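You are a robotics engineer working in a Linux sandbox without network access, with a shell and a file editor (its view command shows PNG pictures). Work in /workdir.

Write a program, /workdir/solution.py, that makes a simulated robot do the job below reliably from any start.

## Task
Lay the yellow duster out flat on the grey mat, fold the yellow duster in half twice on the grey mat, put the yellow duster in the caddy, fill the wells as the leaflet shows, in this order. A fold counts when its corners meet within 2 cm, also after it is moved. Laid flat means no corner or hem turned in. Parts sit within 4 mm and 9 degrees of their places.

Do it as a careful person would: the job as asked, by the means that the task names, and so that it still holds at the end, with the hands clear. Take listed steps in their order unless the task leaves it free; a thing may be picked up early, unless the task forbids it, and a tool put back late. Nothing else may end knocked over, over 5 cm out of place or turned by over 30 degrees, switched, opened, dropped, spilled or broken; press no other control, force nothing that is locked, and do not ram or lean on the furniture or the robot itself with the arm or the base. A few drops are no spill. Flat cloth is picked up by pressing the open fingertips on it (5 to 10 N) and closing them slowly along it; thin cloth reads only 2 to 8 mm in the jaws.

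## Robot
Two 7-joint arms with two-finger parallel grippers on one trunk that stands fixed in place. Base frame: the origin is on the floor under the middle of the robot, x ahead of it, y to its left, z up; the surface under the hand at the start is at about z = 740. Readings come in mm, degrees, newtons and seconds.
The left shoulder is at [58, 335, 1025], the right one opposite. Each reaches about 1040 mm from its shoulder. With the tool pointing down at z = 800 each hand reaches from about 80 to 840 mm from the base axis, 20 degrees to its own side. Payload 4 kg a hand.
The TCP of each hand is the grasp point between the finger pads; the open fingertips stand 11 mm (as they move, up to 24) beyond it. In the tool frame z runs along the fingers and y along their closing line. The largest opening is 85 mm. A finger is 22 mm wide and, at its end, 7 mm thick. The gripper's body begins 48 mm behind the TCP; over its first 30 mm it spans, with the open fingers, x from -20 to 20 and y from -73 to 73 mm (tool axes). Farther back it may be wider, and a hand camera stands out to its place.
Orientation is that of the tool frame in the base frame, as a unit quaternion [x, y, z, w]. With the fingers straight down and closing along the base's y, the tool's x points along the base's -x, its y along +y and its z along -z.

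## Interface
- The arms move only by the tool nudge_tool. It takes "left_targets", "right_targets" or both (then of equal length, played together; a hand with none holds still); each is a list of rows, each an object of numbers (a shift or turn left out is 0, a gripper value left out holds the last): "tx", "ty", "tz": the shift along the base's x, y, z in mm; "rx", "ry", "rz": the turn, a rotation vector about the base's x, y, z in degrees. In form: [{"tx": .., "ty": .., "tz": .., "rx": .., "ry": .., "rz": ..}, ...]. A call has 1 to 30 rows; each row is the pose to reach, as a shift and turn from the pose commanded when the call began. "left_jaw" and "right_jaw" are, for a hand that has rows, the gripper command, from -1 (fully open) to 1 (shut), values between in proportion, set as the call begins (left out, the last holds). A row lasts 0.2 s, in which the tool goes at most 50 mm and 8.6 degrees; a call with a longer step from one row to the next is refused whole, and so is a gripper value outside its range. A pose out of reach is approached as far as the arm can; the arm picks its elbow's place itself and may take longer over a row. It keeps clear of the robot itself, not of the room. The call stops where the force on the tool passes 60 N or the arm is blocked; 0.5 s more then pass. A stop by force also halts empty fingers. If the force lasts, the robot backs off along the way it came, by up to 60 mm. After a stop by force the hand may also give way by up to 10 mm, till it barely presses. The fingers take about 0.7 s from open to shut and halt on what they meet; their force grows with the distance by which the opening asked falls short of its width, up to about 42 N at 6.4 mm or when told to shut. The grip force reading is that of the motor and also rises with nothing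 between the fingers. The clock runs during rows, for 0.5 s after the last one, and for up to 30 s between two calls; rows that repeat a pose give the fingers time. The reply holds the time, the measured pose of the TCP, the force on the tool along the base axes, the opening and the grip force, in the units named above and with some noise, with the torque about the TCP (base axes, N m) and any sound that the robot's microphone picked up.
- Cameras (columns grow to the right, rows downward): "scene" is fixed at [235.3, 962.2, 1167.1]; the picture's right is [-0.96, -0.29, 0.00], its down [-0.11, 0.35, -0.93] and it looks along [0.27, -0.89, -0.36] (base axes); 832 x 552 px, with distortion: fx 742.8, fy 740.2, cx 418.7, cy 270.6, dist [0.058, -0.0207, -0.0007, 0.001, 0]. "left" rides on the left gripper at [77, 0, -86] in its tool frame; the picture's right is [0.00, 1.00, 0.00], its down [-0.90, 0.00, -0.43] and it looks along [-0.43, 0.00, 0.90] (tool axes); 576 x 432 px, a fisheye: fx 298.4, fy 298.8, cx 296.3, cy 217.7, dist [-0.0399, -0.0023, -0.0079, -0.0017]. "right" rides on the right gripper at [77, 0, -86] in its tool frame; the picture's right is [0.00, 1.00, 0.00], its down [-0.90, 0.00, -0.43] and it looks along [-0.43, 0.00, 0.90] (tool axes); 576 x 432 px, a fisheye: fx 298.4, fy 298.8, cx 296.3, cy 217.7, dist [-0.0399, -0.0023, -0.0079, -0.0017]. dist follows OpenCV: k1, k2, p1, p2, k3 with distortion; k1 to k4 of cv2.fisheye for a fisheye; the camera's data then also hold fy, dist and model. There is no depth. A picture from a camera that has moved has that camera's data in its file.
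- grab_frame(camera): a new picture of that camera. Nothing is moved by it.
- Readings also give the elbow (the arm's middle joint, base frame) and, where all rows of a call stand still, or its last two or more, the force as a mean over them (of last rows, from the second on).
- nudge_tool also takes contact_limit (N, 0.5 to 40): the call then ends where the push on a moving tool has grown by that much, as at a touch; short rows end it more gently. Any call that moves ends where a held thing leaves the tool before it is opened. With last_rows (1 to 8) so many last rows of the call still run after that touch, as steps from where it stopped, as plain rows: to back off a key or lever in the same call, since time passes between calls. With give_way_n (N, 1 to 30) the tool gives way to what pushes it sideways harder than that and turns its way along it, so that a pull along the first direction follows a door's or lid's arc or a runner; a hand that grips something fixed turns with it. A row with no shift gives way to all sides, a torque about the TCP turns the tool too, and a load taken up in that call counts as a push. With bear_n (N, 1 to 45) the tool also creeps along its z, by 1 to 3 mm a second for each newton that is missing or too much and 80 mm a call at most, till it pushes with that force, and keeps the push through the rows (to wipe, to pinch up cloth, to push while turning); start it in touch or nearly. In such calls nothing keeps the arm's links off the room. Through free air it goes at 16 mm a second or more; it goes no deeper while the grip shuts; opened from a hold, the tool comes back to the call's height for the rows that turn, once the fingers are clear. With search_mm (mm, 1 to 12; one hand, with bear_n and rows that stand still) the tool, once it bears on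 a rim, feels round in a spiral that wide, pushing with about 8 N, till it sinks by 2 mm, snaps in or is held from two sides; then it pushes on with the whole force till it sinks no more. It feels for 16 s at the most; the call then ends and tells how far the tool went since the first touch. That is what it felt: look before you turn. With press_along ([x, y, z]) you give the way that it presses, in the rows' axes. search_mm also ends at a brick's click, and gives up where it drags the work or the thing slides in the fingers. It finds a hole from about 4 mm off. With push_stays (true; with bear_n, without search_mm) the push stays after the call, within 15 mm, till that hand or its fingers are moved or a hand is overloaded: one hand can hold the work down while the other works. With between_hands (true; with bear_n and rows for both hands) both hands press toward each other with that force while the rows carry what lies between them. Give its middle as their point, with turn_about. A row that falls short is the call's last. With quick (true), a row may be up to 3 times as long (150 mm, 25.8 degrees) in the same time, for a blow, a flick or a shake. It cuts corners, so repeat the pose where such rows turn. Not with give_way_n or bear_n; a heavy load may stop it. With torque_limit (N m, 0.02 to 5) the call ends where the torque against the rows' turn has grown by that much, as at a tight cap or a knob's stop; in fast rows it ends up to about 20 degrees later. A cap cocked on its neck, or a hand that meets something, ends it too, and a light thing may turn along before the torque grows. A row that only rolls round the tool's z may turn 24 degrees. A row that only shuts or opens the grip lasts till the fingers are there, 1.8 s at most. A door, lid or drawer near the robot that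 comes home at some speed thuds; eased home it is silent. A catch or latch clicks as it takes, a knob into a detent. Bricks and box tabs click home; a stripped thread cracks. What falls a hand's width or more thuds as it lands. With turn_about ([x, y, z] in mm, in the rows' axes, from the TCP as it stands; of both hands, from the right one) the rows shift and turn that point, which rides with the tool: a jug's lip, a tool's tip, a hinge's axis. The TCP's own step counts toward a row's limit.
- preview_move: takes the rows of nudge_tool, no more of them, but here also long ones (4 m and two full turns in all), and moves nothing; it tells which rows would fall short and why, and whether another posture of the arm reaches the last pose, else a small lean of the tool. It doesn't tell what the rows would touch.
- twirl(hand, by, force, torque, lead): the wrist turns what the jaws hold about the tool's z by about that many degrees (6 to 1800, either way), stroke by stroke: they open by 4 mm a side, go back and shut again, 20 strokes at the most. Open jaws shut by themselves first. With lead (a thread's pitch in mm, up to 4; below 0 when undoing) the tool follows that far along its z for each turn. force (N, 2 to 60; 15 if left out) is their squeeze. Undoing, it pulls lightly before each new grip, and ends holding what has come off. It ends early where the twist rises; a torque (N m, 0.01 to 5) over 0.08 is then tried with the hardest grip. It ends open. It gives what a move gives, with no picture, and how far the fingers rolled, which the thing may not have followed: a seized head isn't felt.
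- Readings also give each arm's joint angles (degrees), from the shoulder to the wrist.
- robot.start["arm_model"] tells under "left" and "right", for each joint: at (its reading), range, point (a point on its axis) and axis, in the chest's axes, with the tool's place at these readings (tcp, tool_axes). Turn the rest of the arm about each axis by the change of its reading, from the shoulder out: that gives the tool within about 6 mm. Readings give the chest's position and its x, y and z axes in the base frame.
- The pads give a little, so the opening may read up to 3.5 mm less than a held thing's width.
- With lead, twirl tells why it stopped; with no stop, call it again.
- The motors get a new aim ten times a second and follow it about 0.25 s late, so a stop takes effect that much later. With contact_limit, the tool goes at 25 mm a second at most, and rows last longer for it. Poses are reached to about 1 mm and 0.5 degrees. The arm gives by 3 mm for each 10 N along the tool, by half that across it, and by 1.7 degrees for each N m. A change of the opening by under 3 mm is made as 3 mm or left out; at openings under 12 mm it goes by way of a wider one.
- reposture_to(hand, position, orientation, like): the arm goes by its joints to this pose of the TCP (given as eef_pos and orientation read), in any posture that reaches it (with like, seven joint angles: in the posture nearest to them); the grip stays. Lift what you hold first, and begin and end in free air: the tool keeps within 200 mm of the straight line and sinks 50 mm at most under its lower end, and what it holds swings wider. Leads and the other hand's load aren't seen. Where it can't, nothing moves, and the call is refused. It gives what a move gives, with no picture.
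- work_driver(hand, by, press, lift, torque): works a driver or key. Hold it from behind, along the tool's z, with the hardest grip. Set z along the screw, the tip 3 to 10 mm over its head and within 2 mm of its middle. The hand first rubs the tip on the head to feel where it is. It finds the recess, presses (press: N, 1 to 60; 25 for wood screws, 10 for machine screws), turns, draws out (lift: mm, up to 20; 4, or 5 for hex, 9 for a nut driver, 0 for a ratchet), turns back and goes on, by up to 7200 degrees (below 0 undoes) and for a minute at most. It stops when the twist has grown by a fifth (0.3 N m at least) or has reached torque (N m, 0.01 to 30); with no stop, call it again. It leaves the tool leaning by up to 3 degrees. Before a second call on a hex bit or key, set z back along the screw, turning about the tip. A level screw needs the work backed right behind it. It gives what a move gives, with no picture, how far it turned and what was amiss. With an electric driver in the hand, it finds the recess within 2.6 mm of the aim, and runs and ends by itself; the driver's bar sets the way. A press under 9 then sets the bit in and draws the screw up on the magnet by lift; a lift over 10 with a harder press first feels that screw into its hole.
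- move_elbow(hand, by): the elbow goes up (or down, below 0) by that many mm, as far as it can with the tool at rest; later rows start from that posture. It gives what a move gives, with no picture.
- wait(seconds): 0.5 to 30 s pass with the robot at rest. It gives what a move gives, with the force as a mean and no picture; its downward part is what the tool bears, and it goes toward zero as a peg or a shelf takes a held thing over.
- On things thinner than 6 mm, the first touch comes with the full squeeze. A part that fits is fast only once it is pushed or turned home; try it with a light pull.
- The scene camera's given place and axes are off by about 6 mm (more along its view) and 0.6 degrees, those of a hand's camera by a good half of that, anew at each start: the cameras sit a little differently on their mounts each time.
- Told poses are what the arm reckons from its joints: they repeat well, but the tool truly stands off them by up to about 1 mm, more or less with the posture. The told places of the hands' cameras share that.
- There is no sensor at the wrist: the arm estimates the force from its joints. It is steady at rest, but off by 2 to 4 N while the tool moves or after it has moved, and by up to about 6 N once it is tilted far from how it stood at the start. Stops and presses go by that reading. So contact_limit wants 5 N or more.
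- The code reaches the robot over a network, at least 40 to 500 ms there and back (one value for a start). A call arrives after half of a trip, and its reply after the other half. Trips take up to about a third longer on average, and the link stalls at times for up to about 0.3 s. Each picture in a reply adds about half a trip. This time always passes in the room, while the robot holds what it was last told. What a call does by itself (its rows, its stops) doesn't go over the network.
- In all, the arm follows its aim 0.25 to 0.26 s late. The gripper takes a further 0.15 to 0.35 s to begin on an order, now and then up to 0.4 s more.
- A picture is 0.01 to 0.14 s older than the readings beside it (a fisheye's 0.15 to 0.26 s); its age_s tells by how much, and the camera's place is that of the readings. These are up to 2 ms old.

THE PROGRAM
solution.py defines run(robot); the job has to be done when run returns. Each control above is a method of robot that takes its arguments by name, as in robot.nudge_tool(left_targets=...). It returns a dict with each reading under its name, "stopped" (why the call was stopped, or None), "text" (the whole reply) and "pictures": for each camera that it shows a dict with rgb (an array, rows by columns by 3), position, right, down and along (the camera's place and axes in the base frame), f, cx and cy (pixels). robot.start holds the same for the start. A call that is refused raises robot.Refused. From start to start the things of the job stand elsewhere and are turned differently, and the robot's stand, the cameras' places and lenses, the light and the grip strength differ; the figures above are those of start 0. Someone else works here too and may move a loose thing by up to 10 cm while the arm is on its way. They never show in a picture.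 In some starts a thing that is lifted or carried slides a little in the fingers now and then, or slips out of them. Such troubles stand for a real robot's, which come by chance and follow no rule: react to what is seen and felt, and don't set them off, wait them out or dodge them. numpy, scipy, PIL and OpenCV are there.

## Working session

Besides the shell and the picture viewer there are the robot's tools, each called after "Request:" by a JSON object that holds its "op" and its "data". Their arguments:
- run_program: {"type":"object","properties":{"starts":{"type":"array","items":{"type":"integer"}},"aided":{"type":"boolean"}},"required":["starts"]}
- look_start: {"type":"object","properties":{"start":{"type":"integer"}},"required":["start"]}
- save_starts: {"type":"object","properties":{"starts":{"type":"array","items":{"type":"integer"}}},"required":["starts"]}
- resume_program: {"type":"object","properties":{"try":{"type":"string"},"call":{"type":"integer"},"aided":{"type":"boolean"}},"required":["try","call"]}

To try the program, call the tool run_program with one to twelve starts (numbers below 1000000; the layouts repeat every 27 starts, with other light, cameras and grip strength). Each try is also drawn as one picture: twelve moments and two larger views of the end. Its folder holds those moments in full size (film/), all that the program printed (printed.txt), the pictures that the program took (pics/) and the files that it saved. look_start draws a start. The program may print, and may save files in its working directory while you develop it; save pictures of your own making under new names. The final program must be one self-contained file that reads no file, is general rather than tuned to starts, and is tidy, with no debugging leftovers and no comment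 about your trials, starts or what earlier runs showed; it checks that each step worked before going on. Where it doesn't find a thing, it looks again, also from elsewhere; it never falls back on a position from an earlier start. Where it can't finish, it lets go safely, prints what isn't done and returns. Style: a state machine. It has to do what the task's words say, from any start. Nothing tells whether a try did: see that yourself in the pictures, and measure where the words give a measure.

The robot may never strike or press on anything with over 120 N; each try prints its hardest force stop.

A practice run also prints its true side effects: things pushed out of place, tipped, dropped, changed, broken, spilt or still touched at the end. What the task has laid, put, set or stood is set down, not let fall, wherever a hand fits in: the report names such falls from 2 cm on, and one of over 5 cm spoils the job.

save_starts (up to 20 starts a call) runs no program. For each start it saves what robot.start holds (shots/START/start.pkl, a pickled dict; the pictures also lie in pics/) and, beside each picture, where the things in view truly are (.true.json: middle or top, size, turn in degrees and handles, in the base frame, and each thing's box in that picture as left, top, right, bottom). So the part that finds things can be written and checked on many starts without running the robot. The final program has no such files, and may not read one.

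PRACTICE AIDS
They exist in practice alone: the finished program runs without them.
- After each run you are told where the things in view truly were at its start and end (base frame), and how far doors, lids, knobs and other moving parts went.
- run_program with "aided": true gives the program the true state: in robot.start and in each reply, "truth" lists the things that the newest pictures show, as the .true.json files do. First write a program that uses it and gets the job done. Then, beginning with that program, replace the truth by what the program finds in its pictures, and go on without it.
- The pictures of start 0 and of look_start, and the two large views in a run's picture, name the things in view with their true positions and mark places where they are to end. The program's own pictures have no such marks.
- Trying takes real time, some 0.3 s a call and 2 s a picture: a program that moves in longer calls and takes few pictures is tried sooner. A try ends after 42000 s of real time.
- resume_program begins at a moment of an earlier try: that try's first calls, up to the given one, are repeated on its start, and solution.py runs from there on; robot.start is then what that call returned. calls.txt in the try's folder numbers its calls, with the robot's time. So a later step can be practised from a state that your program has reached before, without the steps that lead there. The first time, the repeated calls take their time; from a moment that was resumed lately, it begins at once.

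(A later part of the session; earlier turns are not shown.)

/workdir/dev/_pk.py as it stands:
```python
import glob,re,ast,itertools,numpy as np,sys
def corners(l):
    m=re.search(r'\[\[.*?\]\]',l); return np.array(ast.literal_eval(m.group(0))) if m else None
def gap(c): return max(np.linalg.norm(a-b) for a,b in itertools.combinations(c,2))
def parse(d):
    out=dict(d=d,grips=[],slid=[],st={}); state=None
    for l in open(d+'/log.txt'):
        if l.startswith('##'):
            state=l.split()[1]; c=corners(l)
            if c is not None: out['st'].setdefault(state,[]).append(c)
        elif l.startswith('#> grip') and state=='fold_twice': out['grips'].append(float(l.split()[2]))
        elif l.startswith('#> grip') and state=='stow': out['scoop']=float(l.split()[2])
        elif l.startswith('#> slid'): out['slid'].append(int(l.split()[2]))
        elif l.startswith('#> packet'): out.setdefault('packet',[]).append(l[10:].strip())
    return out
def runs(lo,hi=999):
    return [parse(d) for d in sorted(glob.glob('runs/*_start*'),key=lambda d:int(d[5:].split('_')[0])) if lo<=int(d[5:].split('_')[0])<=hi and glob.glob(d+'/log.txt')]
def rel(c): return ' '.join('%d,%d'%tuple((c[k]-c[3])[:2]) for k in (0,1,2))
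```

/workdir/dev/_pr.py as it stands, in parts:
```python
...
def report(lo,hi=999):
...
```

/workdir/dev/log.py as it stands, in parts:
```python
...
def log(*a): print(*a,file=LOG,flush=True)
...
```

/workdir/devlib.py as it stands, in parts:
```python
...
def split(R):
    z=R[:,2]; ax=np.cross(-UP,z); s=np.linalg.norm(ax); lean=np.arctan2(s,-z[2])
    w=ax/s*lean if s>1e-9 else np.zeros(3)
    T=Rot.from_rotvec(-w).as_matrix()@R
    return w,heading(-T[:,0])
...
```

```bash
cd /workdir; cat src/b_robot.py; cat src/d_duster.py
```

```text
# ---------------------------------------------------------------- gripper and cameras

CAMERA_AT = np.array([77.0, 0.0, -86.0])
CAMERA_AXES = turn([0, -25.5, 0]) @ turn([0, 0, 90])
CLEAR_SIGHT = np.array([-0.26, 0.0, 0.966])
TABLE_TINT = np.array([-0.41, -0.05])


def tip_length(opening):
    """How far the fingertips stand beyond the TCP."""
    return np.interp(opening, [0, 25, 35, 45, 60, 85], [24.2, 24, 23.1, 22, 18.8, 11])


def tips_on(point, tool, opening):
    """The pose that has the fingertips' lowest edge at the point."""
    return point - tool[:, 2] * tip_length(opening) + tool[:, 0] * np.clip(8 * tool[2, 0], -1, 1) * 11, tool


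def tips_at(point, tool, opening=0.0):
    """The pose that has the middle between the fingertips at the point."""
    return point - tool[:, 2] * tip_length(opening), tool


def finger_boxes(opening):
    """The fingers, their links and the palm as boxes in the tool frame: lowest and highest corner."""
    pad, tip = opening / 2, tip_length(opening)
    side = np.array([[[-11, pad, tip - 9], [11, pad + 7, tip]],
                     [[-11, pad, tip - 37], [11, pad + 14, tip - 9]],
                     [[-20, min(pad, 22), -48], [20, pad + 13, tip - 36]],
                     [[-14, pad, -48], [14, min(pad + 36, 73), tip - 36]],
                     [[-14, pad, -48], [14, min(pad + 54, 73), tip - 54]]])
    return np.concatenate([side, side * [1, -1, 1], [[[-20, -73, -92], [20, 73, -48]]]])


class Camera:
    """What has been learnt about a hand's camera: its mount error and its colour cast."""

    def __init__(self):
        self.mount, self.gains = np.zeros(6), np.ones(3, np.float32)

    def balance(self, views):
        """Set the gains so that the table, the greenest wide thing in view, gets its proper tint."""
        tints = np.concatenate([view.tint[view.clear & (view.rgb[..., 1] > 60)][::7] for view in views])
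        green = np.array([np.percentile(tints[:, 0], 6), TABLE_TINT[1]])
        for radius in (0.2, 0.12, 0.08, 0.08):
            green = np.median(tints[norm(tints - green) < radius], axis=0)
        self.gains[::2] *= np.exp(TABLE_TINT - green)
        for view in views:
            view.develop()


class View:
    """A picture of a hand's camera, with the pose and the opening of that hand."""

    def __init__(self, picture, camera, pose, opening):
        self.raw, self.camera, self.opening = picture["rgb"], camera, opening
        self.focal = np.array([picture["f"], picture["fy"]])
        self.centre = np.array([picture["cx"], picture["cy"]])
        self.dist = np.array(picture["dist"], float)
        u, _, vt = np.linalg.svd(np.array([picture[k] for k in ("right", "down", "along")]).T + pose[1] @ CAMERA_AXES / 2)
        self.told_place, self.told_axes = (picture["position"] + pose[0] + pose[1] @ CAMERA_AT) / 2, u @ vt
        tool = self.told_axes @ CAMERA_AXES.T
        self.pose = self.told_place - tool @ CAMERA_AT, tool
        self.develop()

    def develop(self):
        """Balanced colours, their tint (logs of red and blue over green) and the pixels clear of the hand."""
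        self.rgb = (np.float32(self.raw) + 8) * self.camera.gains - 8
        logs = np.log(cv2.GaussianBlur(self.rgb, (0, 0), 0.8) + 8)
        self.tint = logs[..., ::2] - logs[..., 1:2]
        hidden = np.full(self.rgb.shape[:2], 1, np.uint8)
        cv2.circle(hidden, tuple(int(v) for v in self.centre), int(self.focal[0] * 0.97), 0, -1)
        for box in finger_boxes(self.opening):
            corners = self.pose[0] + np.array(list(itertools.product(*box.T))) @ self.pose[1].T
            cv2.fillConvexPoly(hidden, cv2.convexHull(np.int32(self.project(corners))), 1)
        hidden[:2] = hidden[-2:] = 1
        self.clear = cv2.dilate(hidden, np.ones((7, 7), np.uint8)) == 0

    def placed(self, mount=None):
        mount = self.camera.mount if mount is None else mount
        return self.told_place + self.told_axes @ mount[:3], self.told_axes @ turn(mount[3:])

    def bent(self, angle):
        k, a2 = self.dist, angle * angle
        return angle * (1 + a2 * (k[0] + a2 * (k[1] + a2 * (k[2] + a2 * k[3]))))

    def project(self, points):
        place, axes = self.placed()
        q = (np.asarray(points, float) - place) @ axes
        radius = np.hypot(q[..., 0], q[..., 1]) + 1e-9
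        angle = np.arctan2(radius, q[..., 2])
        spread = np.where(angle < 1.25, self.bent(angle), angle) / radius
        return q[..., :2] * spread[..., None] * self.focal + self.centre

    def rays(self, pixels, mount=None):
        q = (np.asarray(pixels, float) - self.centre) / self.focal
        radius = norm(q) + 1e-9
        angle = radius.copy()
        for _ in range(6):
            angle += radius - self.bent(angle)
        place, axes = self.placed(mount)
        rays = np.concatenate([q * (np.sin(angle) / radius)[..., None], np.cos(angle)[..., None]], -1)
        return place, rays @ axes.T

    def ground(self, pixels, z, mount=None):
        """Where the pixels' rays meet the level z."""
        place, rays = self.rays(pixels, mount)
        return place + rays * ((z - place[2]) / np.minimum(rays[..., 2], -1e-3))[..., None]

    def sample(self, points, *images):
        """For each image its values at the pixels of the points; zero outside the picture."""
        pixels = np.float32(self.project(points))
        grid = pixels.reshape(len(pixels), -1, 2)
        return [cv2.remap(np.float32(image), grid, None, cv2.INTER_LINEAR).reshape(pixels.shape[:-1] + image.shape[2:])
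                for image in images]


# ---------------------------------------------------------------- arms

TRAVEL_Z, VAULT_Z = TABLE_Z + 140, TABLE_Z + 230


class Arm:
    """Closed-form joint angles of an arm, to judge reach and to choose a posture."""

    def __init__(self, start, hand):
        model = start["arm_model"][hand]
        points, axes = np.array(model["point"], float), unit(model["axis"])
        tcp, self.tool = np.array(model["tcp"], float), np.array(model["tool_axes"], float).T
        for i in range(6, -1, -1):
            back = turn(-axes[i] * model["at"][i])
            points[i:], tcp = (points[i:] - points[i]) @ back.T + points[i], back @ (tcp - points[i]) + points[i]
            axes[i:], self.tool = axes[i:] @ back.T, back @ self.tool
        self.signs, self.ranges = np.sign(axes.sum(1)), np.array(model["range"], float)
        self.shoulder = points[1] + start["chest position"]
        self.upper, self.fore, self.hand = np.diff([*points[1::2, 2], tcp[2]])

    def reach(self, pose):
        """From the shoulder to the wrist."""
        return pose[0] - self.hand * pose[1][:, 2] - self.shoulder

    def limbs(self, pose):
        """The upper arm, the forearm and the hand as vectors, with the elbow up."""
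        reach = self.reach(pose)
        way, span = unit(reach), np.clip(norm(reach), 150, self.upper + self.fore - 0.1)
        along = (self.upper ** 2 + span ** 2 - self.fore ** 2) / (2 * span)
        upper = way * along + unit(UP - way * way[2]) * np.sqrt(self.upper ** 2 - along ** 2)
        return np.array([upper, way * span - upper, pose[1][:, 2] * self.hand])

    def spine(self, pose):
        """Points along the arm's middle, down to the gripper."""
        return self.shoulder + np.cumsum(np.repeat(self.limbs(pose) / 12, 12, axis=0), axis=0)[:-6]

    def joints(self, pose):
        angles, frame = [], np.eye(3)
        for limb in self.limbs(pose):
            x, y, z = frame.T @ unit(limb)
            swing, bend = np.degrees([np.arctan2(y, x), np.arccos(np.clip(z, -1, 1))])
            if len(angles) == 4 and abs(swing) > 90:
                swing, bend = wrap(swing + 180), -bend
            frame = frame @ turn(UP * swing) @ turn([0, bend, 0])
            angles += [swing, bend]
        return np.array(angles + [heading((frame.T @ pose[1] @ self.tool.T)[:, 0])]) * self.signs

    def slack(self, pose):
        """Degrees left to the nearest limit; a stretched arm counts as one."""
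        joints = self.joints(pose)
        return min(np.min(joints - self.ranges[:, 0]), np.min(self.ranges[:, 1] - joints), joints[3] - 20)

    def round_shoulder(self, path):
        """The path, bent outward where the wrist would come too near to the shoulder."""
        reaches = level([self.reach(pose) for pose in path])
        outward = np.maximum(min(*norm(reaches[[0, -1]]), 300) - norm(reaches), 0)
        return [(place + by, tool) for (place, tool), by in zip(path, unit(reaches) * outward[:, None])]

    def wound_yaw(self, pose, joints=None):
        """The pose's yaw, counted on through whole turns as the wrist has to make them."""
        cut = heading(self.reach(pose))
        if joints is not None:
            angles = np.array(joints) * self.signs
            cut -= angles[6] + angles[4] * np.cos(np.radians(angles[5]))
        return wrap(yaw_and_lean(pose[1])[0], cut)


class Rig:
    """The robot, with its latest readings and moves given as poses."""

    def __init__(self, robot):
        self.robot, self.reading = robot, robot.start
        self.arms = {hand: Arm(robot.start, hand) for hand in HANDS}
        self.cameras = {hand: Camera() for hand in HANDS}

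    def call(self, control, **arguments):
        try:
            self.reading = getattr(self.robot, control)(**arguments)
        except self.robot.Refused as refusal:
            raise Setback(f"{control} was refused: {refusal}") from None
        return self.reading["stopped"]

    def pose(self, hand):
        return (np.array(self.reading[hand + "_eef_pos"], float),
                Rotation.from_quat(self.reading[hand + "_orientation"]).as_matrix())

    def opening(self, hand):
        return self.reading[hand + "_width"]

    def squeeze(self, hand):
        return self.reading[hand + "_grip_force"]

    def force(self, hand):
        return np.array(self.reading[hand + "_wrist_force"], float)

    def view(self, hand, picture):
        return View(picture, self.cameras[hand], self.pose(hand), self.opening(hand))

    def look(self, hand):
        time.sleep(0.4)
        return self.view(hand, self.robot.grab_frame(camera=hand)["pictures"][hand])

    def rows(self, hand, path):
        place, tool = self.pose(hand)
        rows, last = [], np.zeros(3)
        for point, rotation in path:
            spin = rotvec(rotation @ tool.T)
            last = spin - 360 * unit(spin) if norm(spin) > 90 and spin @ last < 0 else spin
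            rows.append(dict(zip(("tx", "ty", "tz", "rx", "ry", "rz"), map(float, [*(point - place), *last]))))
        return rows

    def nudge(self, rows, jaws=None, **options):
        options.update({hand + "_targets": rows[hand] for hand in rows})
        options.update({hand + "_jaw": float(np.clip(1 - opening / 42.5, -1, 1)) for hand, opening in (jaws or {}).items()})
        return self.call("nudge_tool", **options)

    def hold(self, hands, jaws=None, rows=1, **options):
        return self.nudge({hand: [{"tz": 0.0}] * rows for hand in hands}, jaws, **options)

    def paths(self, goals, step, swing, unwind):
        """Poses in small steps through each hand's goals, all hands reaching theirs together."""
        def state(hand, pose, last_yaw):
            yaw, lean = yaw_and_lean(pose[1])
            return np.r_[pose[0], lean, self.arms[hand].wound_yaw(pose) if unwind else wrap(yaw, last_yaw - 180)]

        def poses(hand, way, count):
            straight = [(s[:3], attitude(s[6], s[3:6])) for s in now[hand] + np.outer(np.arange(count + 1) / count, way)]
            return self.arms[hand].round_shoulder(straight) if unwind else straight

        def rows_needed(hand, way):
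            path = poses(hand, way, 8)
            return 8 * max(max(norm(b[0] - a[0]) / step, norm(rotvec(b[1] @ a[1].T)) / swing) for a, b in zip(path, path[1:]))

        goals = {hand: goal if isinstance(goal, list) else [goal] for hand, goal in goals.items()}
        now, paths = {}, {hand: [] for hand in goals}
        for hand in goals:
            now[hand] = state(hand, self.pose(hand), 0)
            now[hand][6] = self.arms[hand].wound_yaw(self.pose(hand), self.reading[hand + "_joint angles"])
        for leg in zip(*goals.values()):
            ways = {hand: state(hand, pose, now[hand][6]) - now[hand] for hand, pose in zip(goals, leg)}
            count = int(max(rows_needed(hand, way) for hand, way in ways.items())) + 1
            for hand, way in ways.items():
                paths[hand] += poses(hand, way, count)[1:]
                now[hand] = now[hand] + way
        return paths

    def miss(self, hand, pose):
        place, tool = self.pose(hand)
        return max(norm(place - pose[0]), 2 * norm(rotvec(tool @ pose[1].T)))

    def move(self, goals, jaws=None, step=40.0, swing=7.5, unwind=False, **options):
        """Move through the goals. Returns why the robot stopped, if it did."""
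        paths = self.paths(goals, step, swing, unwind)
        for first in range(0, len(next(iter(paths.values()))), 30):
            parts = {hand: path[first:first + 30] for hand, path in paths.items()}
            stopped = self.nudge({hand: self.rows(hand, part) for hand, part in parts.items()}, jaws, **options)
            if stopped:
                return stopped
            jaws = None
            if "bear_n" not in options and any(self.miss(hand, part[-1]) > 4 for hand, part in parts.items()):
                rest = self.paths({hand: part[-1] for hand, part in parts.items()}, step, swing, False)
                stopped = self.nudge({hand: self.rows(hand, path[:30]) for hand, path in rest.items()}, **options)
                if stopped or any(self.miss(hand, part[-1]) > 8 for hand, part in parts.items()):
                    return stopped or "out of reach"
        return None

    def shift(self, shifts, **options):
        return self.move({hand: (self.pose(hand)[0] + by, self.pose(hand)[1]) for hand, by in shifts.items()}, **options)

    def repose(self, hand, pose):
        """Go to the pose by the joints, into the posture with the elbow up."""
        return self.call("reposture_to", hand=hand, position=pose[0].tolist(), like=self.arms[hand].joints(pose).tolist(),
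                         orientation=Rotation.from_matrix(pose[1]).as_quat().tolist())

    def go(self, goals, **options):
        stopped = self.move(goals, **options)
        if stopped:
            raise Setback(f"a move was stopped: {stopped}")

    def fly(self, goals, jaws=None, height=TRAVEL_Z, near=8):
        """Go through free air, up, across and down, until the hands are that near to the goals."""
        legs = {hand: [at_least(self.pose(hand), height), at_least(goal, height), goal] for hand, goal in goals.items()}
        stopped = self.move(legs, jaws, step=45, swing=8, unwind=True)
        astray = [hand for hand, goal in goals.items() if self.miss(hand, goal) > near]
        if stopped and astray and "left the tool" not in stopped:
            for hand in astray:
                self.vault(hand, goals[hand])
            stopped = self.move(goals, jaws)
        if stopped and any(self.miss(hand, goal) > near for hand, goal in goals.items()):
            raise Setback(f"a move was stopped: {stopped}")

    def vault(self, hand, goal):
        """Go over the goal by the joints, high above everything."""
        self.move({hand: at_least(self.pose(hand), VAULT_Z)})
        self.repose(hand, self.roomy(hand, [at_least(goal, VAULT_Z - less) for less in (0, 30, 60)], lambda pose: [pose]))

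    def room(self, hand, pose, other=None):
        """The arm's slack at the pose. Nearness to the other arm, if its pose is given, counts as a limit."""
        slack = self.arms[hand].slack(pose)
        if other is None:
            return slack
        gap = norm(self.arms[hand].spine(pose)[:, None] - self.arms[OTHER[hand]].spine(other)).min()
        return min(slack, (gap - 100) / 3)

    def roomy(self, hand, choices, poses_of, slack=4.0, other=None):
        """The first choice whose poses leave the arm that much room, else the one that leaves most."""
        def least(choice):
            return min(self.room(hand, pose, other) for pose in poses_of(choice))

        for choice in choices:
            if least(choice) >= slack:
                return choice
        return max(choices, key=least)

    def viewpoint(self, hand, target, yaw, distance, lean=(0.0, 0.0, 0.0)):
        """A pose in easy reach from which the camera has the target clear of the fingers."""
        outward = unit(level(target - self.arms[hand].shoulder))
        tools = [attitude(yaw + twist, lean + extra * outward) for extra, twist in
                 sorted(itertools.product(range(-20, 50, 5), range(-45, 46, 15)), key=lambda o: 3 * abs(o[0]) + abs(o[1]))]
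        poses = [(target - tool @ (distance * CLEAR_SIGHT + CAMERA_AT), tool) for tool in tools]
        return self.roomy(hand, poses, lambda pose: [pose], 15)

    def look_at(self, hand, target, yaw, distance, lean=(0.0, 0.0, 0.0)):
        self.fly({hand: self.viewpoint(hand, target, yaw, distance, lean)}, near=40)
        return self.look(hand)
# ---------------------------------------------------------------- seeing the duster

DUSTER = 302.0


class Patch:
    """The largest yellow patch on a level of a frame, seen from above. Its points are in that frame."""

    def __init__(self, views, frame, xs, ys, z=1.0):
        xs, ys = np.arange(*xs, 1.0), np.arange(*ys, 1.0)
        cells = grid(frame, xs, ys, z)
        yellow, known = np.zeros((2, len(xs), len(ys)), bool)
        for view in views:
            tint, raw, clear = view.sample(cells, view.tint, view.raw, view.clear)
            glaring = (raw[..., :2].min(-1) > 245) & (raw[..., 2] < 225)
            yellow |= (is_yellow(tint) | glaring) & (clear > 0.99) & ~known
            known |= clear > 0.99
        known[[0, -1]] = known[:, [0, -1]] = False
        solid = cv2.morphologyEx(np.uint8(yellow), cv2.MORPH_OPEN, np.ones((3, 3), np.uint8))
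        contours = cv2.findContours(solid, cv2.RETR_EXTERNAL, cv2.CHAIN_APPROX_NONE)[0]
        contour = max(contours, key=cv2.contourArea, default=None)
        if contour is None or cv2.contourArea(contour) < 1500:
            raise Setback("the duster is not in view")
        j, i = contour[:, 0].T
        self.frame, self.area = frame, cv2.contourArea(contour)
        self.outline = np.c_[xs[i], ys[j], np.full(len(i), z)]
        self.is_edge = cv2.erode(np.uint8(known), np.ones((5, 5), np.uint8))[i, j] > 0
        self.edge = self.outline[self.is_edge]
        centre, size, angle = cv2.minAreaRect(np.float32(self.outline[:, :2]))
        self.centre, self.yaw = np.array([*centre, z]), wrap(2 * 2 * angle) / 4
        self.size = np.ptp(self.outline @ toward(self.yaw)), np.ptp(self.outline @ toward(self.yaw + 90))

    def corner(self, angle):
        """The corner that points toward the angle, or None where it is hidden."""
        way = toward(angle)
        tip = (self.outline @ way).argmax()
        if not self.is_edge[norm(self.outline - self.outline[tip]) < 6].all():
            return None
        return self.outline[tip] + 1.5 * way

    def corners(self, yaw=None):
        """Far right, far left, near left and near right."""
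        yaw = self.yaw if yaw is None else yaw
        return [self.corner(yaw + angle) for angle in (-45, 45, 135, 225)]

    def extent(self, angle, low, high):
        """How far the edge lies toward the angle, in the band from low to high across it."""
        along, across = self.outline @ toward(angle), self.outline @ np.abs(toward(angle + 90))
        ends = []
        for middle in np.arange(low, high + 1, 2.0):
            band = np.flatnonzero(np.abs(across - middle) < 1)
            if len(band) and self.is_edge[band[along[band].argmax()]]:
                ends.append(along[band].max() + 0.5)
        if len(ends) < 3:
            raise Setback("an edge of the duster is hidden")
        return float(np.median(ends))

    def span(self, angle, low, high):
        return self.extent(angle, low, high) + self.extent(angle + 180, low, high)

    def hollows(self, corners):
        """For the side after each corner, how far the outline falls back behind the line to the next corner."""
        depths = []
        for first, second in zip(corners, np.roll(corners, -1, 0)):
            x, y, _ = Frame(first, heading(second - first)).local(self.edge).T
            beside = (x > 20) & (x < norm(second - first) - 20) & (y < np.minimum(x, norm(second - first) - x))
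            depths.append(np.percentile(y[beside], 95) if beside.any() else 0.0)
        return np.array(depths)


def is_quarter(patch):
    return np.abs(np.subtract(patch.size, DUSTER / 2)).max() < 35


def layer_offset(view, mat, corner, out, along):
    """How far the upper layer's corner lies beyond the lower one's, outward and along one edge.

    Seen aslant, that edge is a thin dark line on the lower layer. Also returns how clear the line is.
    """
    light = cv2.GaussianBlur(np.float32(view.raw), (0, 0), 0.6) + 8
    lines = 1 - light / cv2.morphologyEx(light, cv2.MORPH_CLOSE, np.ones((5, 5), np.uint8))
    u, v = np.meshgrid(np.arange(-50, 30, 0.5), np.arange(-85, 35, 0.5), indexing="ij")
    tint, raw, dark = view.sample(mat.world(corner + u[..., None] * out + v[..., None] * along), view.tint, view.raw, lines)
    glaring = (raw[..., :2].min(-1) > 250) & (raw[..., 0] >= raw[..., 2])
    dark = np.minimum(np.where(glaring, dark[..., 2], dark.mean(-1)), 0.07)
    cloth = cv2.morphologyEx(np.uint8((tint[..., 1] < -0.2) & (tint[..., 0] > -0.1) | glaring), cv2.MORPH_OPEN, np.ones((5, 5), np.uint8))

    def farthest(reach, part=True):
        return np.argmax(np.where((cloth > 0) & part, reach, -np.inf))

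    end = v.flat[farthest(u + v)]
    near = (cv2.erode(cloth, np.ones((7, 7), np.uint8)) > 0) & (v > end - 50) & (v < end - 3)
    best = 0, 0, 0
    for slope in np.linspace(-0.3, 0.3, 25):
        bins = np.int32(2 * (u + 100 - slope * (v - end)))[near]
        strength = np.bincount(bins, dark[near], 400) / (np.bincount(bins, None, 400) + 40)
        best = max(best, (strength.max(), strength.argmax() / 2 - 99.75, slope))
    strength, place, slope = best
    beyond = u - place - slope * (v - end)
    shown = beyond.flat[farthest(beyond, v > end - 45)]
    lower, upper = farthest(u + v, beyond > shown / 2), farthest(v, np.abs(beyond + 3.25) < 1.75)
    return place + slope * (v.flat[upper] - end) - u.flat[lower], v.flat[upper] - v.flat[lower], strength
```

```bash
cd /workdir; cat dev/judge.py; cat dev/x9.py; cat dev/log.py; cat build.py; cat dev/_pr.py; grep "^##\|^#>\|^!!" runs/135_789/log.txt 2>/dev/null | head -60; ls runs | tail -15
```

```text
import numpy as np, itertools
def gaps(d):
    for k,c in d.items():
        c=np.array(c,float); g=max(np.linalg.norm(a-b) for a,b in itertools.combinations(c,2))
        print(k,'max gap %.1f'%g,'OK' if g<=20 else 'FAIL')
def wells(k,cx,cy,yaw,b):
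    a=np.radians(yaw+90); ex=np.array([np.cos(a),np.sin(a)]); ey=np.array([-ex[1],ex[0]])
    e=[np.linalg.norm(np.array(p)-([cx,cy]+ex*(127.8,76)[i//4]+ey*(1.5-i%4)*47.75)) for i,p in enumerate(b)]
    print(k,'wells',np.round(e,1))
MOST_SETBACKS=2
_rec=Job.recovery
Job.recovery=lambda self: None if self.folds==2 else _rec(self)
Job.find_bottles=lambda self: None
Job.finish=lambda self: None
Job.patted=lambda self: None
# dev logging
import pickle, functools, os
LOG=open('log.txt','w'); TRUTH={}; VIEWS=[]
def log(*a): print(*a,file=LOG,flush=True)
def note(r):
    for t in r.get('truth') or []: TRUTH[t['name']+('_top' if 'top' in t else '')]=t
class Spy:
    def __init__(s,robot): s.r=robot; s.start=robot.start; s.Refused=robot.Refused; s.n=0; note(robot.start)
    def __getattr__(s,name):
        def f(**k):
            r=getattr(s.r,name)(**k); s.n+=1; note(r)
            if name=='grab_frame': log(s.n,'look',k['camera'],rel())
            elif name!='preview_move':
                hs=[h for h in HANDS if h+'_targets' in k or k.get('hand')==h]
                log(s.n,name[:5],'t%.0f'%r['time'],*['%s p%s F%s w%.1f g%.0f q%s'%(h[0],np.round(r[h+'_eef_pos']).astype(int).tolist(),np.round(r[h+'_wrist_force']).astype(int).tolist(),r[h+'_width'],r[h+'_grip_force'],np.round(r[h+'_joint angles']).astype(int).tolist()) for h in hs],r['stopped'] or '',r.get('sound') or '')
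            return r
        return f
BOT={}
def rel():
    if JOB and JOB.caddy:
        out=[]
        for k,t in TRUTH.items():
            if ('paint' in k or 'glue' in k or k=='caddy') and 'shirt' not in k:
                now=[*t['centre'],t['tilt'],t['yaw'] if k=='caddy' else 0]
                if k not in BOT or np.abs(np.subtract(now,BOT[k])).max()>1: BOT[k]=now; out.append('%s%s'%(k[:3],[int(x) for x in now]))
        if JOB.bottles or JOB.filled: return ' '.join(out)
    if 'yellow duster' not in TRUTH or 'grey mat' not in TRUTH: return ''
    t=TRUTH['grey mat']; m=JOB.mat if JOB and JOB.mat else Frame([*t['centre'][:2],744],wrap(t['yaw']+90)); d=TRUTH['yellow duster']
    return '%s top %d open %.2f'%(np.round(m.local(d['own_corners'])).astype(int).tolist(),d['top_z']-744,d['lies_open'])
JOB=None
log(os.getcwd()); np.set_printoptions(suppress=True,linewidth=200)
Job.note=lambda self,*a: log('#>',*a)
Job.patted=lambda self: (self.rig.look(RIGHT), log('## patted',rel()))
Job.peek_fold=lambda self: (self.rig.look(LEFT), log('## released',rel()))
def peek_held(self):
    self.rig.look(LEFT); b=self.in_hand(); log('#> inhand',self.rig.robot.n,b.kind.name,b.guess.round(4).tolist())
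Job.peek_held=peek_held
def traced(f):
    @functools.wraps(f)
    def g(self,*a,**k):
        log('##',f.__name__,self.rig.robot.n,rel())
        pickle.dump(dict(state=f.__name__,cameras={h:(c.mount,c.gains) for h,c in self.rig.cameras.items()},mat=self.mat and (self.mat.origin,self.mat.yaw)),open('state.pkl','wb'))
        try: return f(self,*a,**k)
        except Setback as e: log('!!',f.__name__,e); raise
    return g
for name in 'survey find_duster clear_corners lay_flat check_flat stretch fold_once check_strip fold_twice untuck smooth_packet recover_duster look_around stow check_stowed find_bottles fetch set_aside insert check_wells finish recover_bottle'.split():
    if hasattr(Job,name): setattr(Job,name,traced(getattr(Job,name)))
_view=Rig.view
def view(self,hand,picture):
    p=dict(picture); p['rgb']=cv2.imencode('.png',p['rgb'])[1]
    pickle.dump(dict(hand=hand,picture=p,pose=self.pose(hand),opening=self.opening(hand),truth=dict(TRUTH),mount=self.cameras[hand].mount,gains=self.cameras[hand].gains),open('view%03d%s.pkl'%(self.robot.n,hand[0]),'wb'))
    return _view(self,hand,picture)
Rig.view=view
def run(robot):
    global JOB
    JOB=Job(Spy(robot)); JOB.run(); log('## end',JOB.rig.robot.n,rel())
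"""python build.py [devfile ...]  -> solution.py (src/[a-y]_*.py, then dev files); hooks are stripped without dev files"""
import glob,sys,re
text='\n\n\n'.join(open(f).read().strip('\n') for f in sorted(glob.glob('/workdir/src/[a-y]_*.py')))+'\n'
tidy=re.sub(r'^ *self\.(note|patted|peek_held|peek_fold)\(.*\n','',text,flags=re.M)
open('/workdir/lib.py','w').write(tidy)
open('/workdir/solution.py','w').write(text+''.join('\n\n'+open(f).read().strip('\n')+'\n' for f in sys.argv[1:]) if sys.argv[1:] else tidy)
exec(open('dev/_pk.py').read())
def report(lo,hi=999):
  for r in runs(lo,hi):
    s=r['st']; o=[r['d'][5:].replace('start',''),'lays %d str %d tugs %d'%(len(s.get('lay_flat',[])),len(s.get('stretch',[])),len(s.get('check_strip',[]))-1)]
    if 'fold_twice' in s: b=s['fold_twice'][-1]; o+=['strip %d,%d %d,%d'%(*(b[0]-b[3])[:2],*(b[1]-b[2])[:2]),r['grips']]
    if 'released' in s: o+=['| rel',rel(s['released'][0]),'z%d'%s['released'][0][2,2]]
    if 'smooth_packet' in s: o+=['| fold',' > '.join(rel(c) for c in s['smooth_packet'])]
    if 'stow' in s: o+=['| pat',rel(s['stow'][0]),'(%d)'%gap(s['stow'][0]),r.get('scoop'),r['slid']]
    if 'check_stowed' in s: o+=['| in',' > '.join('%s z%d (%d)'%(rel(c),c[2,2]-c[3,2],gap(c)) for c in s['check_stowed'][:3])]
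    print(*o)
132_start767
133_start767
134_start767
135_start782
135_start783
135_start784
135_start785
135_start786
135_start787
135_start788
135_start789
135_start790
135_start791
135_start792
135_start793
```

```bash
cd /workdir; grep -n "^##\|^#>\|^!!" runs/135_start789/log.txt | cut -c1-200 | head -50; echo; awk '/## fold_once/{f=1} f{print; n++} n>32{exit}' runs/135_start789/log.txt | sed 's/ q\[[^]]*\]//g' | cut -c1-200
```

```text
2:## survey 0 [[345, -459, -3], [297, -160, -2], [-4, -203, -3], [46, -500, -8]] top 2 open 1.00
14:## find_duster 11 [[341, -462, -3], [295, -163, -2], [-6, -203, -3], [41, -501, -8]] top 2 open 1.00
17:## clear_corners 13 [[341, -462, -3], [295, -163, -2], [-6, -203, -3], [41, -501, -8]] top 2 open 1.00
18:## lay_flat 13 [[341, -462, -3], [295, -163, -2], [-6, -203, -3], [41, -501, -8]] top 2 open 1.00
46:## check_flat 40 [[168, -108, 1], [145, 156, 1], [-129, 185, 24], [-136, -105, 1]] top 26 open 0.92
54:#> [274. 298. 301. 302.] [14. 20. 11.  6.] 0.859
55:## stretch 47 [[168, -108, 1], [145, 156, 1], [-129, 185, 24], [-136, -105, 1]] top 26 open 0.92
62:## check_flat 53 [[154, -168, 1], [143, 131, 6], [-152, 133, 11], [-149, -167, 1]] top 11 open 1.00
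70:#> [298. 300. 304. 301.] [8. 5. 4. 7.] 0.957
71:## stretch 60 [[154, -168, 1], [143, 131, 6], [-152, 133, 11], [-149, -167, 1]] top 11 open 1.00
77:## check_flat 65 [[160, -155, 1], [150, 146, 3], [-149, 145, 3], [-143, -157, 1]] top 4 open 1.00
81:#> [301. 299. 300. 300.] [10.  5.  2.  8.] 0.954
82:## fold_once 68 [[160, -155, 1], [150, 146, 3], [-149, 145, 3], [-143, -157, 1]] top 4 open 1.00
102:#> crease [ 1.5 -4. ] 5.6 1.9
106:!! fold_once the left hand does not hold the duster
107:## recover_duster 90 [[122, -196, 56], [82, 62, 1], [62, 78, 9], [21, -147, 61]] top 190 open 0.22
115:## check_flat 97 [[79, -213, -3], [82, 62, 1], [73, 73, 17], [115, -186, 1]] top 66 open 0.32
121:#> [282. 110. 268.  45.] [ 76.  -3. 110.  -0.] 0.267
122:## stretch 102 [[79, -213, -3], [82, 62, 1], [73, 73, 17], [115, -186, 1]] top 66 open 0.32
129:## check_flat 108 [[-143, -157, -1], [19, 79, 1], [6, 117, 1], [-112, -132, 10]] top 45 open 0.34
133:#> [299. 134. 306.  39.] [ 93.   0. 112.   0.] 0.285
134:## stretch 111 [[-143, -157, -1], [19, 79, 1], [6, 117, 1], [-112, -132, 10]] top 45 open 0.34
140:## check_flat 116 [[90, -170, -3], [75, 95, 9], [127, 148, 1], [96, -127, 15]] top 38 open 0.29
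144:#> [309. 111. 300.  37.] [91. -0. 79.  0.] 0.248
145:## stretch 119 [[90, -170, -3], [75, 95, 9], [127, 148, 1], [96, -127, 15]] top 38 open 0.29
152:## check_flat 125 [[-147, -152, -3], [24, 81, 1], [-20, 165, 1], [-101, -98, 2]] top 41 open 0.34
160:#> [326. 120. 296.  40.] [ 72.   2. 123.  -1.] 0.284
161:## stretch 132 [[-147, -152, -3], [24, 81, 1], [-20, 165, 1], [-101, -98, 2]] top 41 open 0.34
167:## check_flat 137 [[112, -176, -3], [101, 81, 1], [137, 153, 1], [95, -124, 9]] top 38 open 0.30
171:#> [315. 111. 309.  41.] [103.   2.  73.   0.] 0.255
172:## lay_flat 140 [[112, -176, -3], [101, 81, 1], [137, 153, 1], [95, -124, 9]] top 39 open 0.30
173:!! lay_flat the duster's left edge is not spread out
174:## recover_duster 140 [[112, -176, -3], [101, 81, 1], [137, 153, 1], [95, -124, 9]] top 39 open 0.30
179:## check_flat 144 [[112, -176, -3], [101, 81, 1], [137, 153, 1], [95, -124, 9]] top 39 open 0.30
183:#> [316. 111. 310.  40.] [103.   2.  73.   0.] 0.255
184:## stretch 147 [[112, -176, -3], [101, 81, 1], [137, 153, 1], [95, -124, 9]] top 39 open 0.30
191:## check_flat 153 [[-132, -152, -3], [101, 13, 1], [101, 125, 1], [-54, -118, 2]] top 39 open 0.34
195:#> [154. 116. 305. 231.] [  3.   3. 111.  59.] 0.273
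196:## stretch 156 [[-132, -152, -3], [101, 13, 1], [101, 125, 1], [-54, -118, 2]] top 39 open 0.34
201:!! stretch reposture_to was refused: it found no way there; nothing moved
202:## end 160 [[-132, -152, -3], [101, 13, 1], [101, 125, 1], [-54, -118, 2]] top 39 open 0.34

## fold_once 68 [[160, -155, 1], [150, 146, 3], [-149, 145, 3], [-143, -157, 1]] top 4 open 1.00
69 nudge t151 l p[536, -20, 817] F[0, 1, 0] w46.1 g0 r p[558, -287, 816] F[0, 1, 1] w46.1 g0  
70 nudge t152 l p[535, -21, 769] F[-1, 0, 1] w46.1 g0 r p[558, -288, 769] F[0, 0, 0] w46.1 g0  
71 nudge t154 l p[535, -21, 767] F[-2, 3, 9] w46.4 g2 r p[558, -288, 766] F[-2, 0, 10] w46.7 g2  
72 nudge t156 l p[535, -21, 768] F[0, 2, 8] w42.9 g3 r p[559, -288, 768] F[-1, 0, 10] w42.4 g4  
73 nudge t157 l p[535, -22, 768] F[-3, 0, 10] w38.1 g4 r p[559, -288, 768] F[0, 1, 9] w38.1 g5  
74 nudge t159 l p[535, -22, 768] F[-3, 0, 9] w33.3 g4 r p[559, -288, 767] F[-1, 1, 11] w41.6 g5  
75 nudge t160 l p[536, -22, 769] F[-2, 0, 9] w28.0 g3 r p[559, -288, 769] F[-2, 0, 10] w28.0 g3  
76 nudge t161 l p[534, -22, 769] F[-3, 0, 8] w23.2 g3 r p[558, -288, 769] F[-3, 0, 10] w23.2 g4  
77 nudge t162 l p[534, -22, 769] F[-3, 2, 10] w18.9 g4 r p[559, -288, 770] F[-1, 0, 8] w17.9 g2  
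78 nudge t164 l p[536, -22, 770] F[0, 0, 9] w14.4 g4 r p[559, -288, 769] F[0, 0, 9] w14.1 g3  
79 nudge t170 l p[536, -22, 770] F[2, 2, 9] w6.7 g7 r p[559, -288, 769] F[-1, 1, 10] w1.9 g28  
80 nudge t170 l p[536, -22, 770] F[2, 1, 4] w6.7 g6 r p[559, -288, 769] F[0, 1, 5] w1.9 g28  
81 nudge t172 l p[535, -21, 770] F[2, 0, 2] w6.4 g5 r p[558, -288, 772] F[0, 2, 0] w1.9 g28  
82 nudge t173 l p[534, -21, 772] F[0, -2, 2] w6.1 g3  
83 nudge t174 l p[534, -21, 772] F[0, -2, 2] w6.1 g4  
84 nudge t180 l p[534, -21, 772] F[0, -2, 2] w5.6 g4  
85 look left [[144, -159, 1], [132, 142, 3], [-134, 142, 4], [-122, -159, 1]] top 16 open 0.91
86 look right [[144, -159, 1], [132, 142, 3], [-134, 142, 4], [-122, -159, 1]] top 16 open 0.91
87 nudge t182 l p[535, -21, 793] F[0, -1, 0] w5.6 g3 r p[558, -288, 792] F[1, 4, 1] w1.9 g27  
#> crease [ 1.5 -4. ] 5.6 1.9
88 nudge t185 l p[613, -15, 944] F[-1, -1, 0] w5.6 g3 r p[630, -283, 946] F[1, 1, 0] w1.9 g28  
89 nudge t186 l p[613, -15, 948] F[1, -2, -1] w5.6 g3 r p[629, -285, 946] F[0, 3, 0] w1.9 g28  
90 nudge t187 l p[613, -11, 944] F[1, -1, 2] w0.0 g13 r p[630, -288, 946] F[1, 1, 0] w1.9 g28 stopped in row 1 (left hand): the held thing left the tool; the commanded pose is now the measured one 
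!! fold_once the left hand does not hold the duster
## recover_duster 90 [[122, -196, 56], [82, 62, 1], [62, 78, 9], [21, -147, 61]] top 190 open 0.22
91 nudge t193 r p[626, -289, 797] F[-1, 0, 0] w1.9 g28  
92 nudge t195 r p[626, -289, 778] F[0, 1, 1] w1.9 g27  
93 nudge t196 r p[625, -289, 778] F[0, 1, 1] w46.1 g0  
94 nudge t199 l p[613, -11, 944] F[2, 0, 1] w0.0 g23 r p[625, -289, 880] F[-1, 0, -1] w46.1 g0  
95 nudge t201 r p[479, -446, 984] F[0, 0, -1] w46.1 g0  
96 nudge t204 l p[513, -136, 1025] F[0, 1, 1] w4.0 g0  
97 look left [[79, -213, -3], [82, 62, 1], [73, 73, 17], [115, -186, 1]] top 66 open 0.32
```

```bash
cd /workdir; python - <<'E'
import re,glob,collections
rows=[]
for f in sorted(glob.glob('runs/1[23]?_start*/log.txt')):
    L=open(f).read().split('\n'); st=None; hist={'l':[],'r':[]}
    for l in L:
        if l.startswith('## '): st=l.split()[1]
        m=re.match(r'(\d+) nudge t(\d+)',l)
        if not m: continue
        for h,w,g in re.findall(r'([lr]) p\[[^]]*\] F\[[^]]*\] w([\d.]+) g(-?\d+)',l):
            hist[h].append((int(m.group(1)),st,float(w),int(g)))
    for h,H in hist.items():
        for i in range(1,len(H)-2):
            n,st,w,g=H[i]
            if st in('fold_once','lay_flat','fold_twice','stow') and 1.0<w<9 and g<12 and H[i-1][2]>9.5:
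                seq=[(x[2],x[3]) for x in H[i:i+7]]
                rows.append((st,w,seq,f[5:17]))
for st in('lay_flat','fold_once','fold_twice','stow'):
    R=[r for r in rows if r[0]==st]; print(st,len(R))
    R.sort(key=lambda r:-r[1])
    for r in R[:7]: print('  ',r[3],r[2])
E
```

```text
lay_flat 88
   121_start722 [(5.3, 4), (5.3, 4), (5.0, 3), (2.0, 20), (2.0, 21), (2.0, 21), (2.0, 21)]
   125_start735 [(4.8, 7), (4.4, 7), (3.7, 4), (2.0, 27), (2.0, 27), (2.0, 27), (2.0, 27)]
   129_start768 [(4.5, 4), (4.5, 4), (3.8, 4), (2.1, 31), (2.1, 32), (2.1, 32), (2.1, 32)]
   130_start770 [(4.5, 4), (4.0, 3), (4.0, 3), (4.0, 3), (2.0, 22), (2.0, 22), (2.0, 22)]
   125_start731 [(4.4, 9), (4.0, 9), (2.8, 5), (2.0, 30), (2.0, 31), (2.0, 31), (2.0, 30)]
   129_start762 [(4.4, 5), (4.4, 5), (4.1, 4), (2.0, 30), (2.0, 30), (2.0, 30), (2.0, 30)]
   130_start772 [(4.4, 6), (4.4, 7), (4.0, 5), (2.0, 23), (2.0, 23), (2.0, 23), (2.0, 22)]
fold_once 155
   126_start724 [(8.8, 3), (13.2, 0), (3.1, 4), (2.4, 3), (2.4, 3), (2.4, 2), (4.8, 0)]
   121_start718 [(7.9, 3), (10.8, 0), (2.0, 21), (2.0, 21), (2.0, 20), (2.0, 20), (2.0, 21)]
   135_start789 [(6.7, 7), (6.7, 6), (6.4, 5), (6.1, 3), (6.1, 4), (5.6, 4), (5.6, 3)]
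   126_start724 [(5.2, 3), (1.9, 21), (1.9, 22), (1.9, 21), (1.9, 21), (1.9, 21), (1.9, 21)]
   126_start733 [(5.1, 3), (4.8, 4), (2.0, 26), (2.0, 25), (2.0, 26), (45.9, 0), (45.9, 0)]
   127_start746 [(5.1, 3), (2.0, 28), (2.0, 28), (2.0, 29), (2.0, 28), (2.0, 28), (2.0, 28)]
   126_start740 [(4.9, 2), (2.0, 20), (2.0, 20), (2.0, 20), (2.0, 20), (46.4, 0), (46.4, 0)]
fold_twice 26
   121_start708 [(7.2, 10), (6.4, 9), (3.6, 20), (3.6, 20), (3.6, 20), (43.6, 0), (43.6, 0)]
   135_start793 [(6.5, 10), (3.6, 24), (3.6, 24), (3.6, 24), (3.6, 24), (44.3, 0), (44.3, 0)]
   125_start723 [(6.1, 11), (4.0, 25), (4.0, 25), (4.0, 24), (4.0, 25), (4.0, 25), (43.9, 0)]
   121_start720 [(5.5, 6), (5.3, 4), (4.8, 4), (4.8, 4), (4.8, 4), (4.8, 4), (4.8, 4)]
   135_start782 [(5.3, 8), (5.3, 8), (4.8, 5), (4.8, 5), (5.5, 1), (3.3, 43), (3.3, 43)]
   129_start758 [(4.9, 5), (4.9, 5), (4.6, 4), (5.3, 1), (3.4, 29), (3.4, 29), (3.4, 29)]
   129_start765 [(4.8, 7), (4.4, 6), (2.2, 35), (2.2, 35), (2.2, 35), (44.8, 0), (44.8, 0)]
stow 51
   129_start766 [(8.8, 0), (1.9, 19), (1.9, 18), (1.9, 18), (1.9, 18), (19.9, 0), (19.9, 0)]
   129_start761 [(8.5, 0), (2.0, 17), (2.0, 16), (2.0, 16), (2.4, 31), (20.4, 0), (20.4, 0)]
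   121_start718 [(8.4, 0), (2.4, 21), (2.4, 21), (2.4, 20), (2.4, 21), (19.6, 0), (19.6, 0)]
   125_start707 [(8.4, 0), (2.0, 28), (2.0, 28), (2.0, 28), (2.9, 28), (19.6, 0), (19.6, 0)]
   127_start747 [(8.2, 1), (2.4, 20), (2.0, 19), (2.0, 20), (2.7, 21), (19.7, 0), (19.7, 0)]
   130_start772 [(8.1, 0), (2.3, 14), (2.0, 23), (2.0, 23), (2.0, 22), (20.0, 0), (20.0, 0)]
   130_start773 [(8.1, 0), (2.3, 21), (2.3, 22), (2.3, 21), (2.9, 22), (19.5, 0), (19.5, 0)]
```

```bash
cd /workdir; python -c "exec(open('dev/_pr.py').read()); report(131)" | cut -c1-330; cat dev/_pk.py
```

```text
131_767 lays 0 str 0 tugs 0 strip -6,-8 -1,-3 [2.9] | rel -3,-12 -7,43 -21,84 z4 | fold -3,-12 -6,39 -22,76
132_767 lays 0 str 0 tugs 0 strip -6,-8 -1,-3 [2.0] | rel -4,-11 -95,47 13,126 z1 | fold -4,-11 -95,47 15,122
133_767 lays 0 str 0 tugs 0 strip -6,-8 -1,-3 [4.0] | rel -3,-12 2,-3 0,4 z14 | fold -3,-12 2,-3 0,4
134_767 lays 0 str 0 tugs 0 strip -6,-8 -1,-3 [2.9] | rel -5,-8 -2,28 -6,38 z16 | fold -5,-8 -4,26 -6,39
135_792 lays 1 str 2 tugs 0 strip 2,-13 5,-6 [2.7] | rel 2,-15 4,-14 -1,-8 z14 | fold 2,-15 4,-14 -1,-8 | pat 2,-15 4,-15 -2,-12 (15) 2.4 [9, 7] | in 3,-9 3,-3 -2,1 z13 (16) > 4,-9 3,-5 -2,-3 z8 (11)
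135_786 lays 1 str 2 tugs 1 strip -4,-15 1,-6 [3.5] | rel -2,-19 3,-11 2,-4 z15 | fold -2,-19 3,-11 2,-4 | pat -3,-21 4,-13 1,-10 (21) 1.9 [11, 11] | in 1,-12 6,-1 3,4 z13 (20) > 1,-12 6,-2 3,0 z8 (14)
135_784 lays 4 str 22 tugs 1 strip -2,-10 0,-5 [3.2] | rel -2,-14 5,-5 3,3 z17 | fold -2,-14 5,-5 3,3 | pat -2,-14 4,-6 2,-2 (18) 1.9 [3, 4] | in 2,-7 9,4 5,7 z14 (19) > 2,-7 8,0 6,3 z10 (13)
135_791 lays 1 str 2 tugs 1 strip 1,-12 0,-3 [4.0] | rel 1,-15 2,-9 2,2 z17 | fold 1,-15 2,-9 2,2 | pat 0,-17 1,-13 1,-5 (17) 2.3 [6, 6] | in 6,-9 5,-2 4,6 z12 (19) > 6,-9 6,-4 5,3 z9 (15)
135_790 lays 1 str 2 tugs 0 strip 2,-13 4,-6 [6.6] | rel 1,-14 -13,-9 -11,1 z15 | fold 1,-14 -13,-9 -11,1 | pat 1,-15 -13,-14 -11,-6 (19) 2.0 [14, 15] | in 4,-12 -7,-9 -6,1 z11 (19) > 4,-12 -7,-10 -6,-3 z7 (15)
135_789 lays 2 str 8 tugs -1
135_783 lays 1 str 2 tugs 1 strip -1,-9 -1,-3 [3.2] | rel 1,-13 1,-11 2,1 z8 | fold 1,-13 1,-11 2,1 | pat 0,-15 0,-15 2,-2 (15) 2.2 [12, 13] | in 1,-12 0,-6 3,8 z6 (20) > 2,-11 1,-6 2,3 z5 (14)
135_785 lays 1 str 2 tugs 1 strip -2,-10 3,-6 [3.2] | rel 0,-13 3,-9 -2,-1 z19 | fold 0,-13 3,-9 -2,-1 | pat -1,-13 2,-9 -3,-8 (13) 2.4 [4, 5] | in 2,-8 4,0 0,2 z9 (12) > 3,-9 3,-3 -1,-2 z7 (10)
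135_787 lays 1 str 4 tugs 1 strip 1,-11 0,-2 [3.5] | rel 2,-14 4,-10 2,-1 z17 | fold 2,-14 4,-10 2,-1 | pat 2,-14 4,-11 1,-7 (14) 2.4 [6, 6] | in 4,-8 5,-2 3,3 z11 (15) > 5,-8 5,-2 2,0 z8 (11)
135_782 lays 1 str 2 tugs 1 strip -2,-10 2,-4 [3.3] | rel -1,-14 1,-8 1,1 z18 | fold -1,-14 2,-8 1,1 | pat -1,-14 2,-12 0,-8 (14) 2.4 [7, 8] | in 2,-9 3,-2 1,2 z13 (17) > 2,-9 3,-3 1,0 z9 (12)
135_793 lays 1 str 2 tugs 0 strip 4,-13 2,-3 [3.6] | rel 4,-15 6,-10 2,-1 z19 | fold 4,-15 11,-14 0,-19 > 4,-15 12,-13 2,-17 | pat 4,-15 12,-13 2,-17 (21) 7.2 [14, 12] | in 8,-13 18,-5 17,1 z13 (21) > 7,-14 18,-6 14,-3 z9 (19)
135_788 lays 3 str 16 tugs 2 strip 1,-5 1,-2 [3.6] | rel 2,-6 0,-4 -2,2 z18 | fold 2,-6 0,-4 -2,2 | pat 3,-6 -1,-7 -1,-2 (9) 2.3 [0, 0] | in 5,-3 3,3 2,6 z9 (11) > 4,-3 2,2 1,3 z7 (8)
import glob,re,ast,itertools,numpy as np,sys
def corners(l):
    m=re.search(r'\[\[.*?\]\]',l); return np.array(ast.literal_eval(m.group(0))) if m else None
def gap(c): return max(np.linalg.norm(a-b) for a,b in itertools.combinations(c,2))
def parse(d):
    out=dict(d=d,grips=[],slid=[],st={}); state=None
    for l in open(d+'/log.txt'):
        if l.startswith('##'):
            state=l.split()[1]; c=corners(l)
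            if c is not None: out['st'].setdefault(state,[]).append(c)
        elif l.startswith('#> grip') and state=='fold_twice': out['grips'].append(float(l.split()[2]))
        elif l.startswith('#> grip') and state=='stow': out['scoop']=float(l.split()[2])
        elif l.startswith('#> slid'): out['slid'].append(int(l.split()[2]))
        elif l.startswith('#> packet'): out.setdefault('packet',[]).append(l[10:].strip())
    return out
def runs(lo,hi=999):
    return [parse(d) for d in sorted(glob.glob('runs/*_start*'),key=lambda d:int(d[5:].split('_')[0])) if lo<=int(d[5:].split('_')[0])<=hi and glob.glob(d+'/log.txt')]
def rel(c): return ' '.join('%d,%d'%tuple((c[k]-c[3])[:2]) for k in (0,1,2))
```

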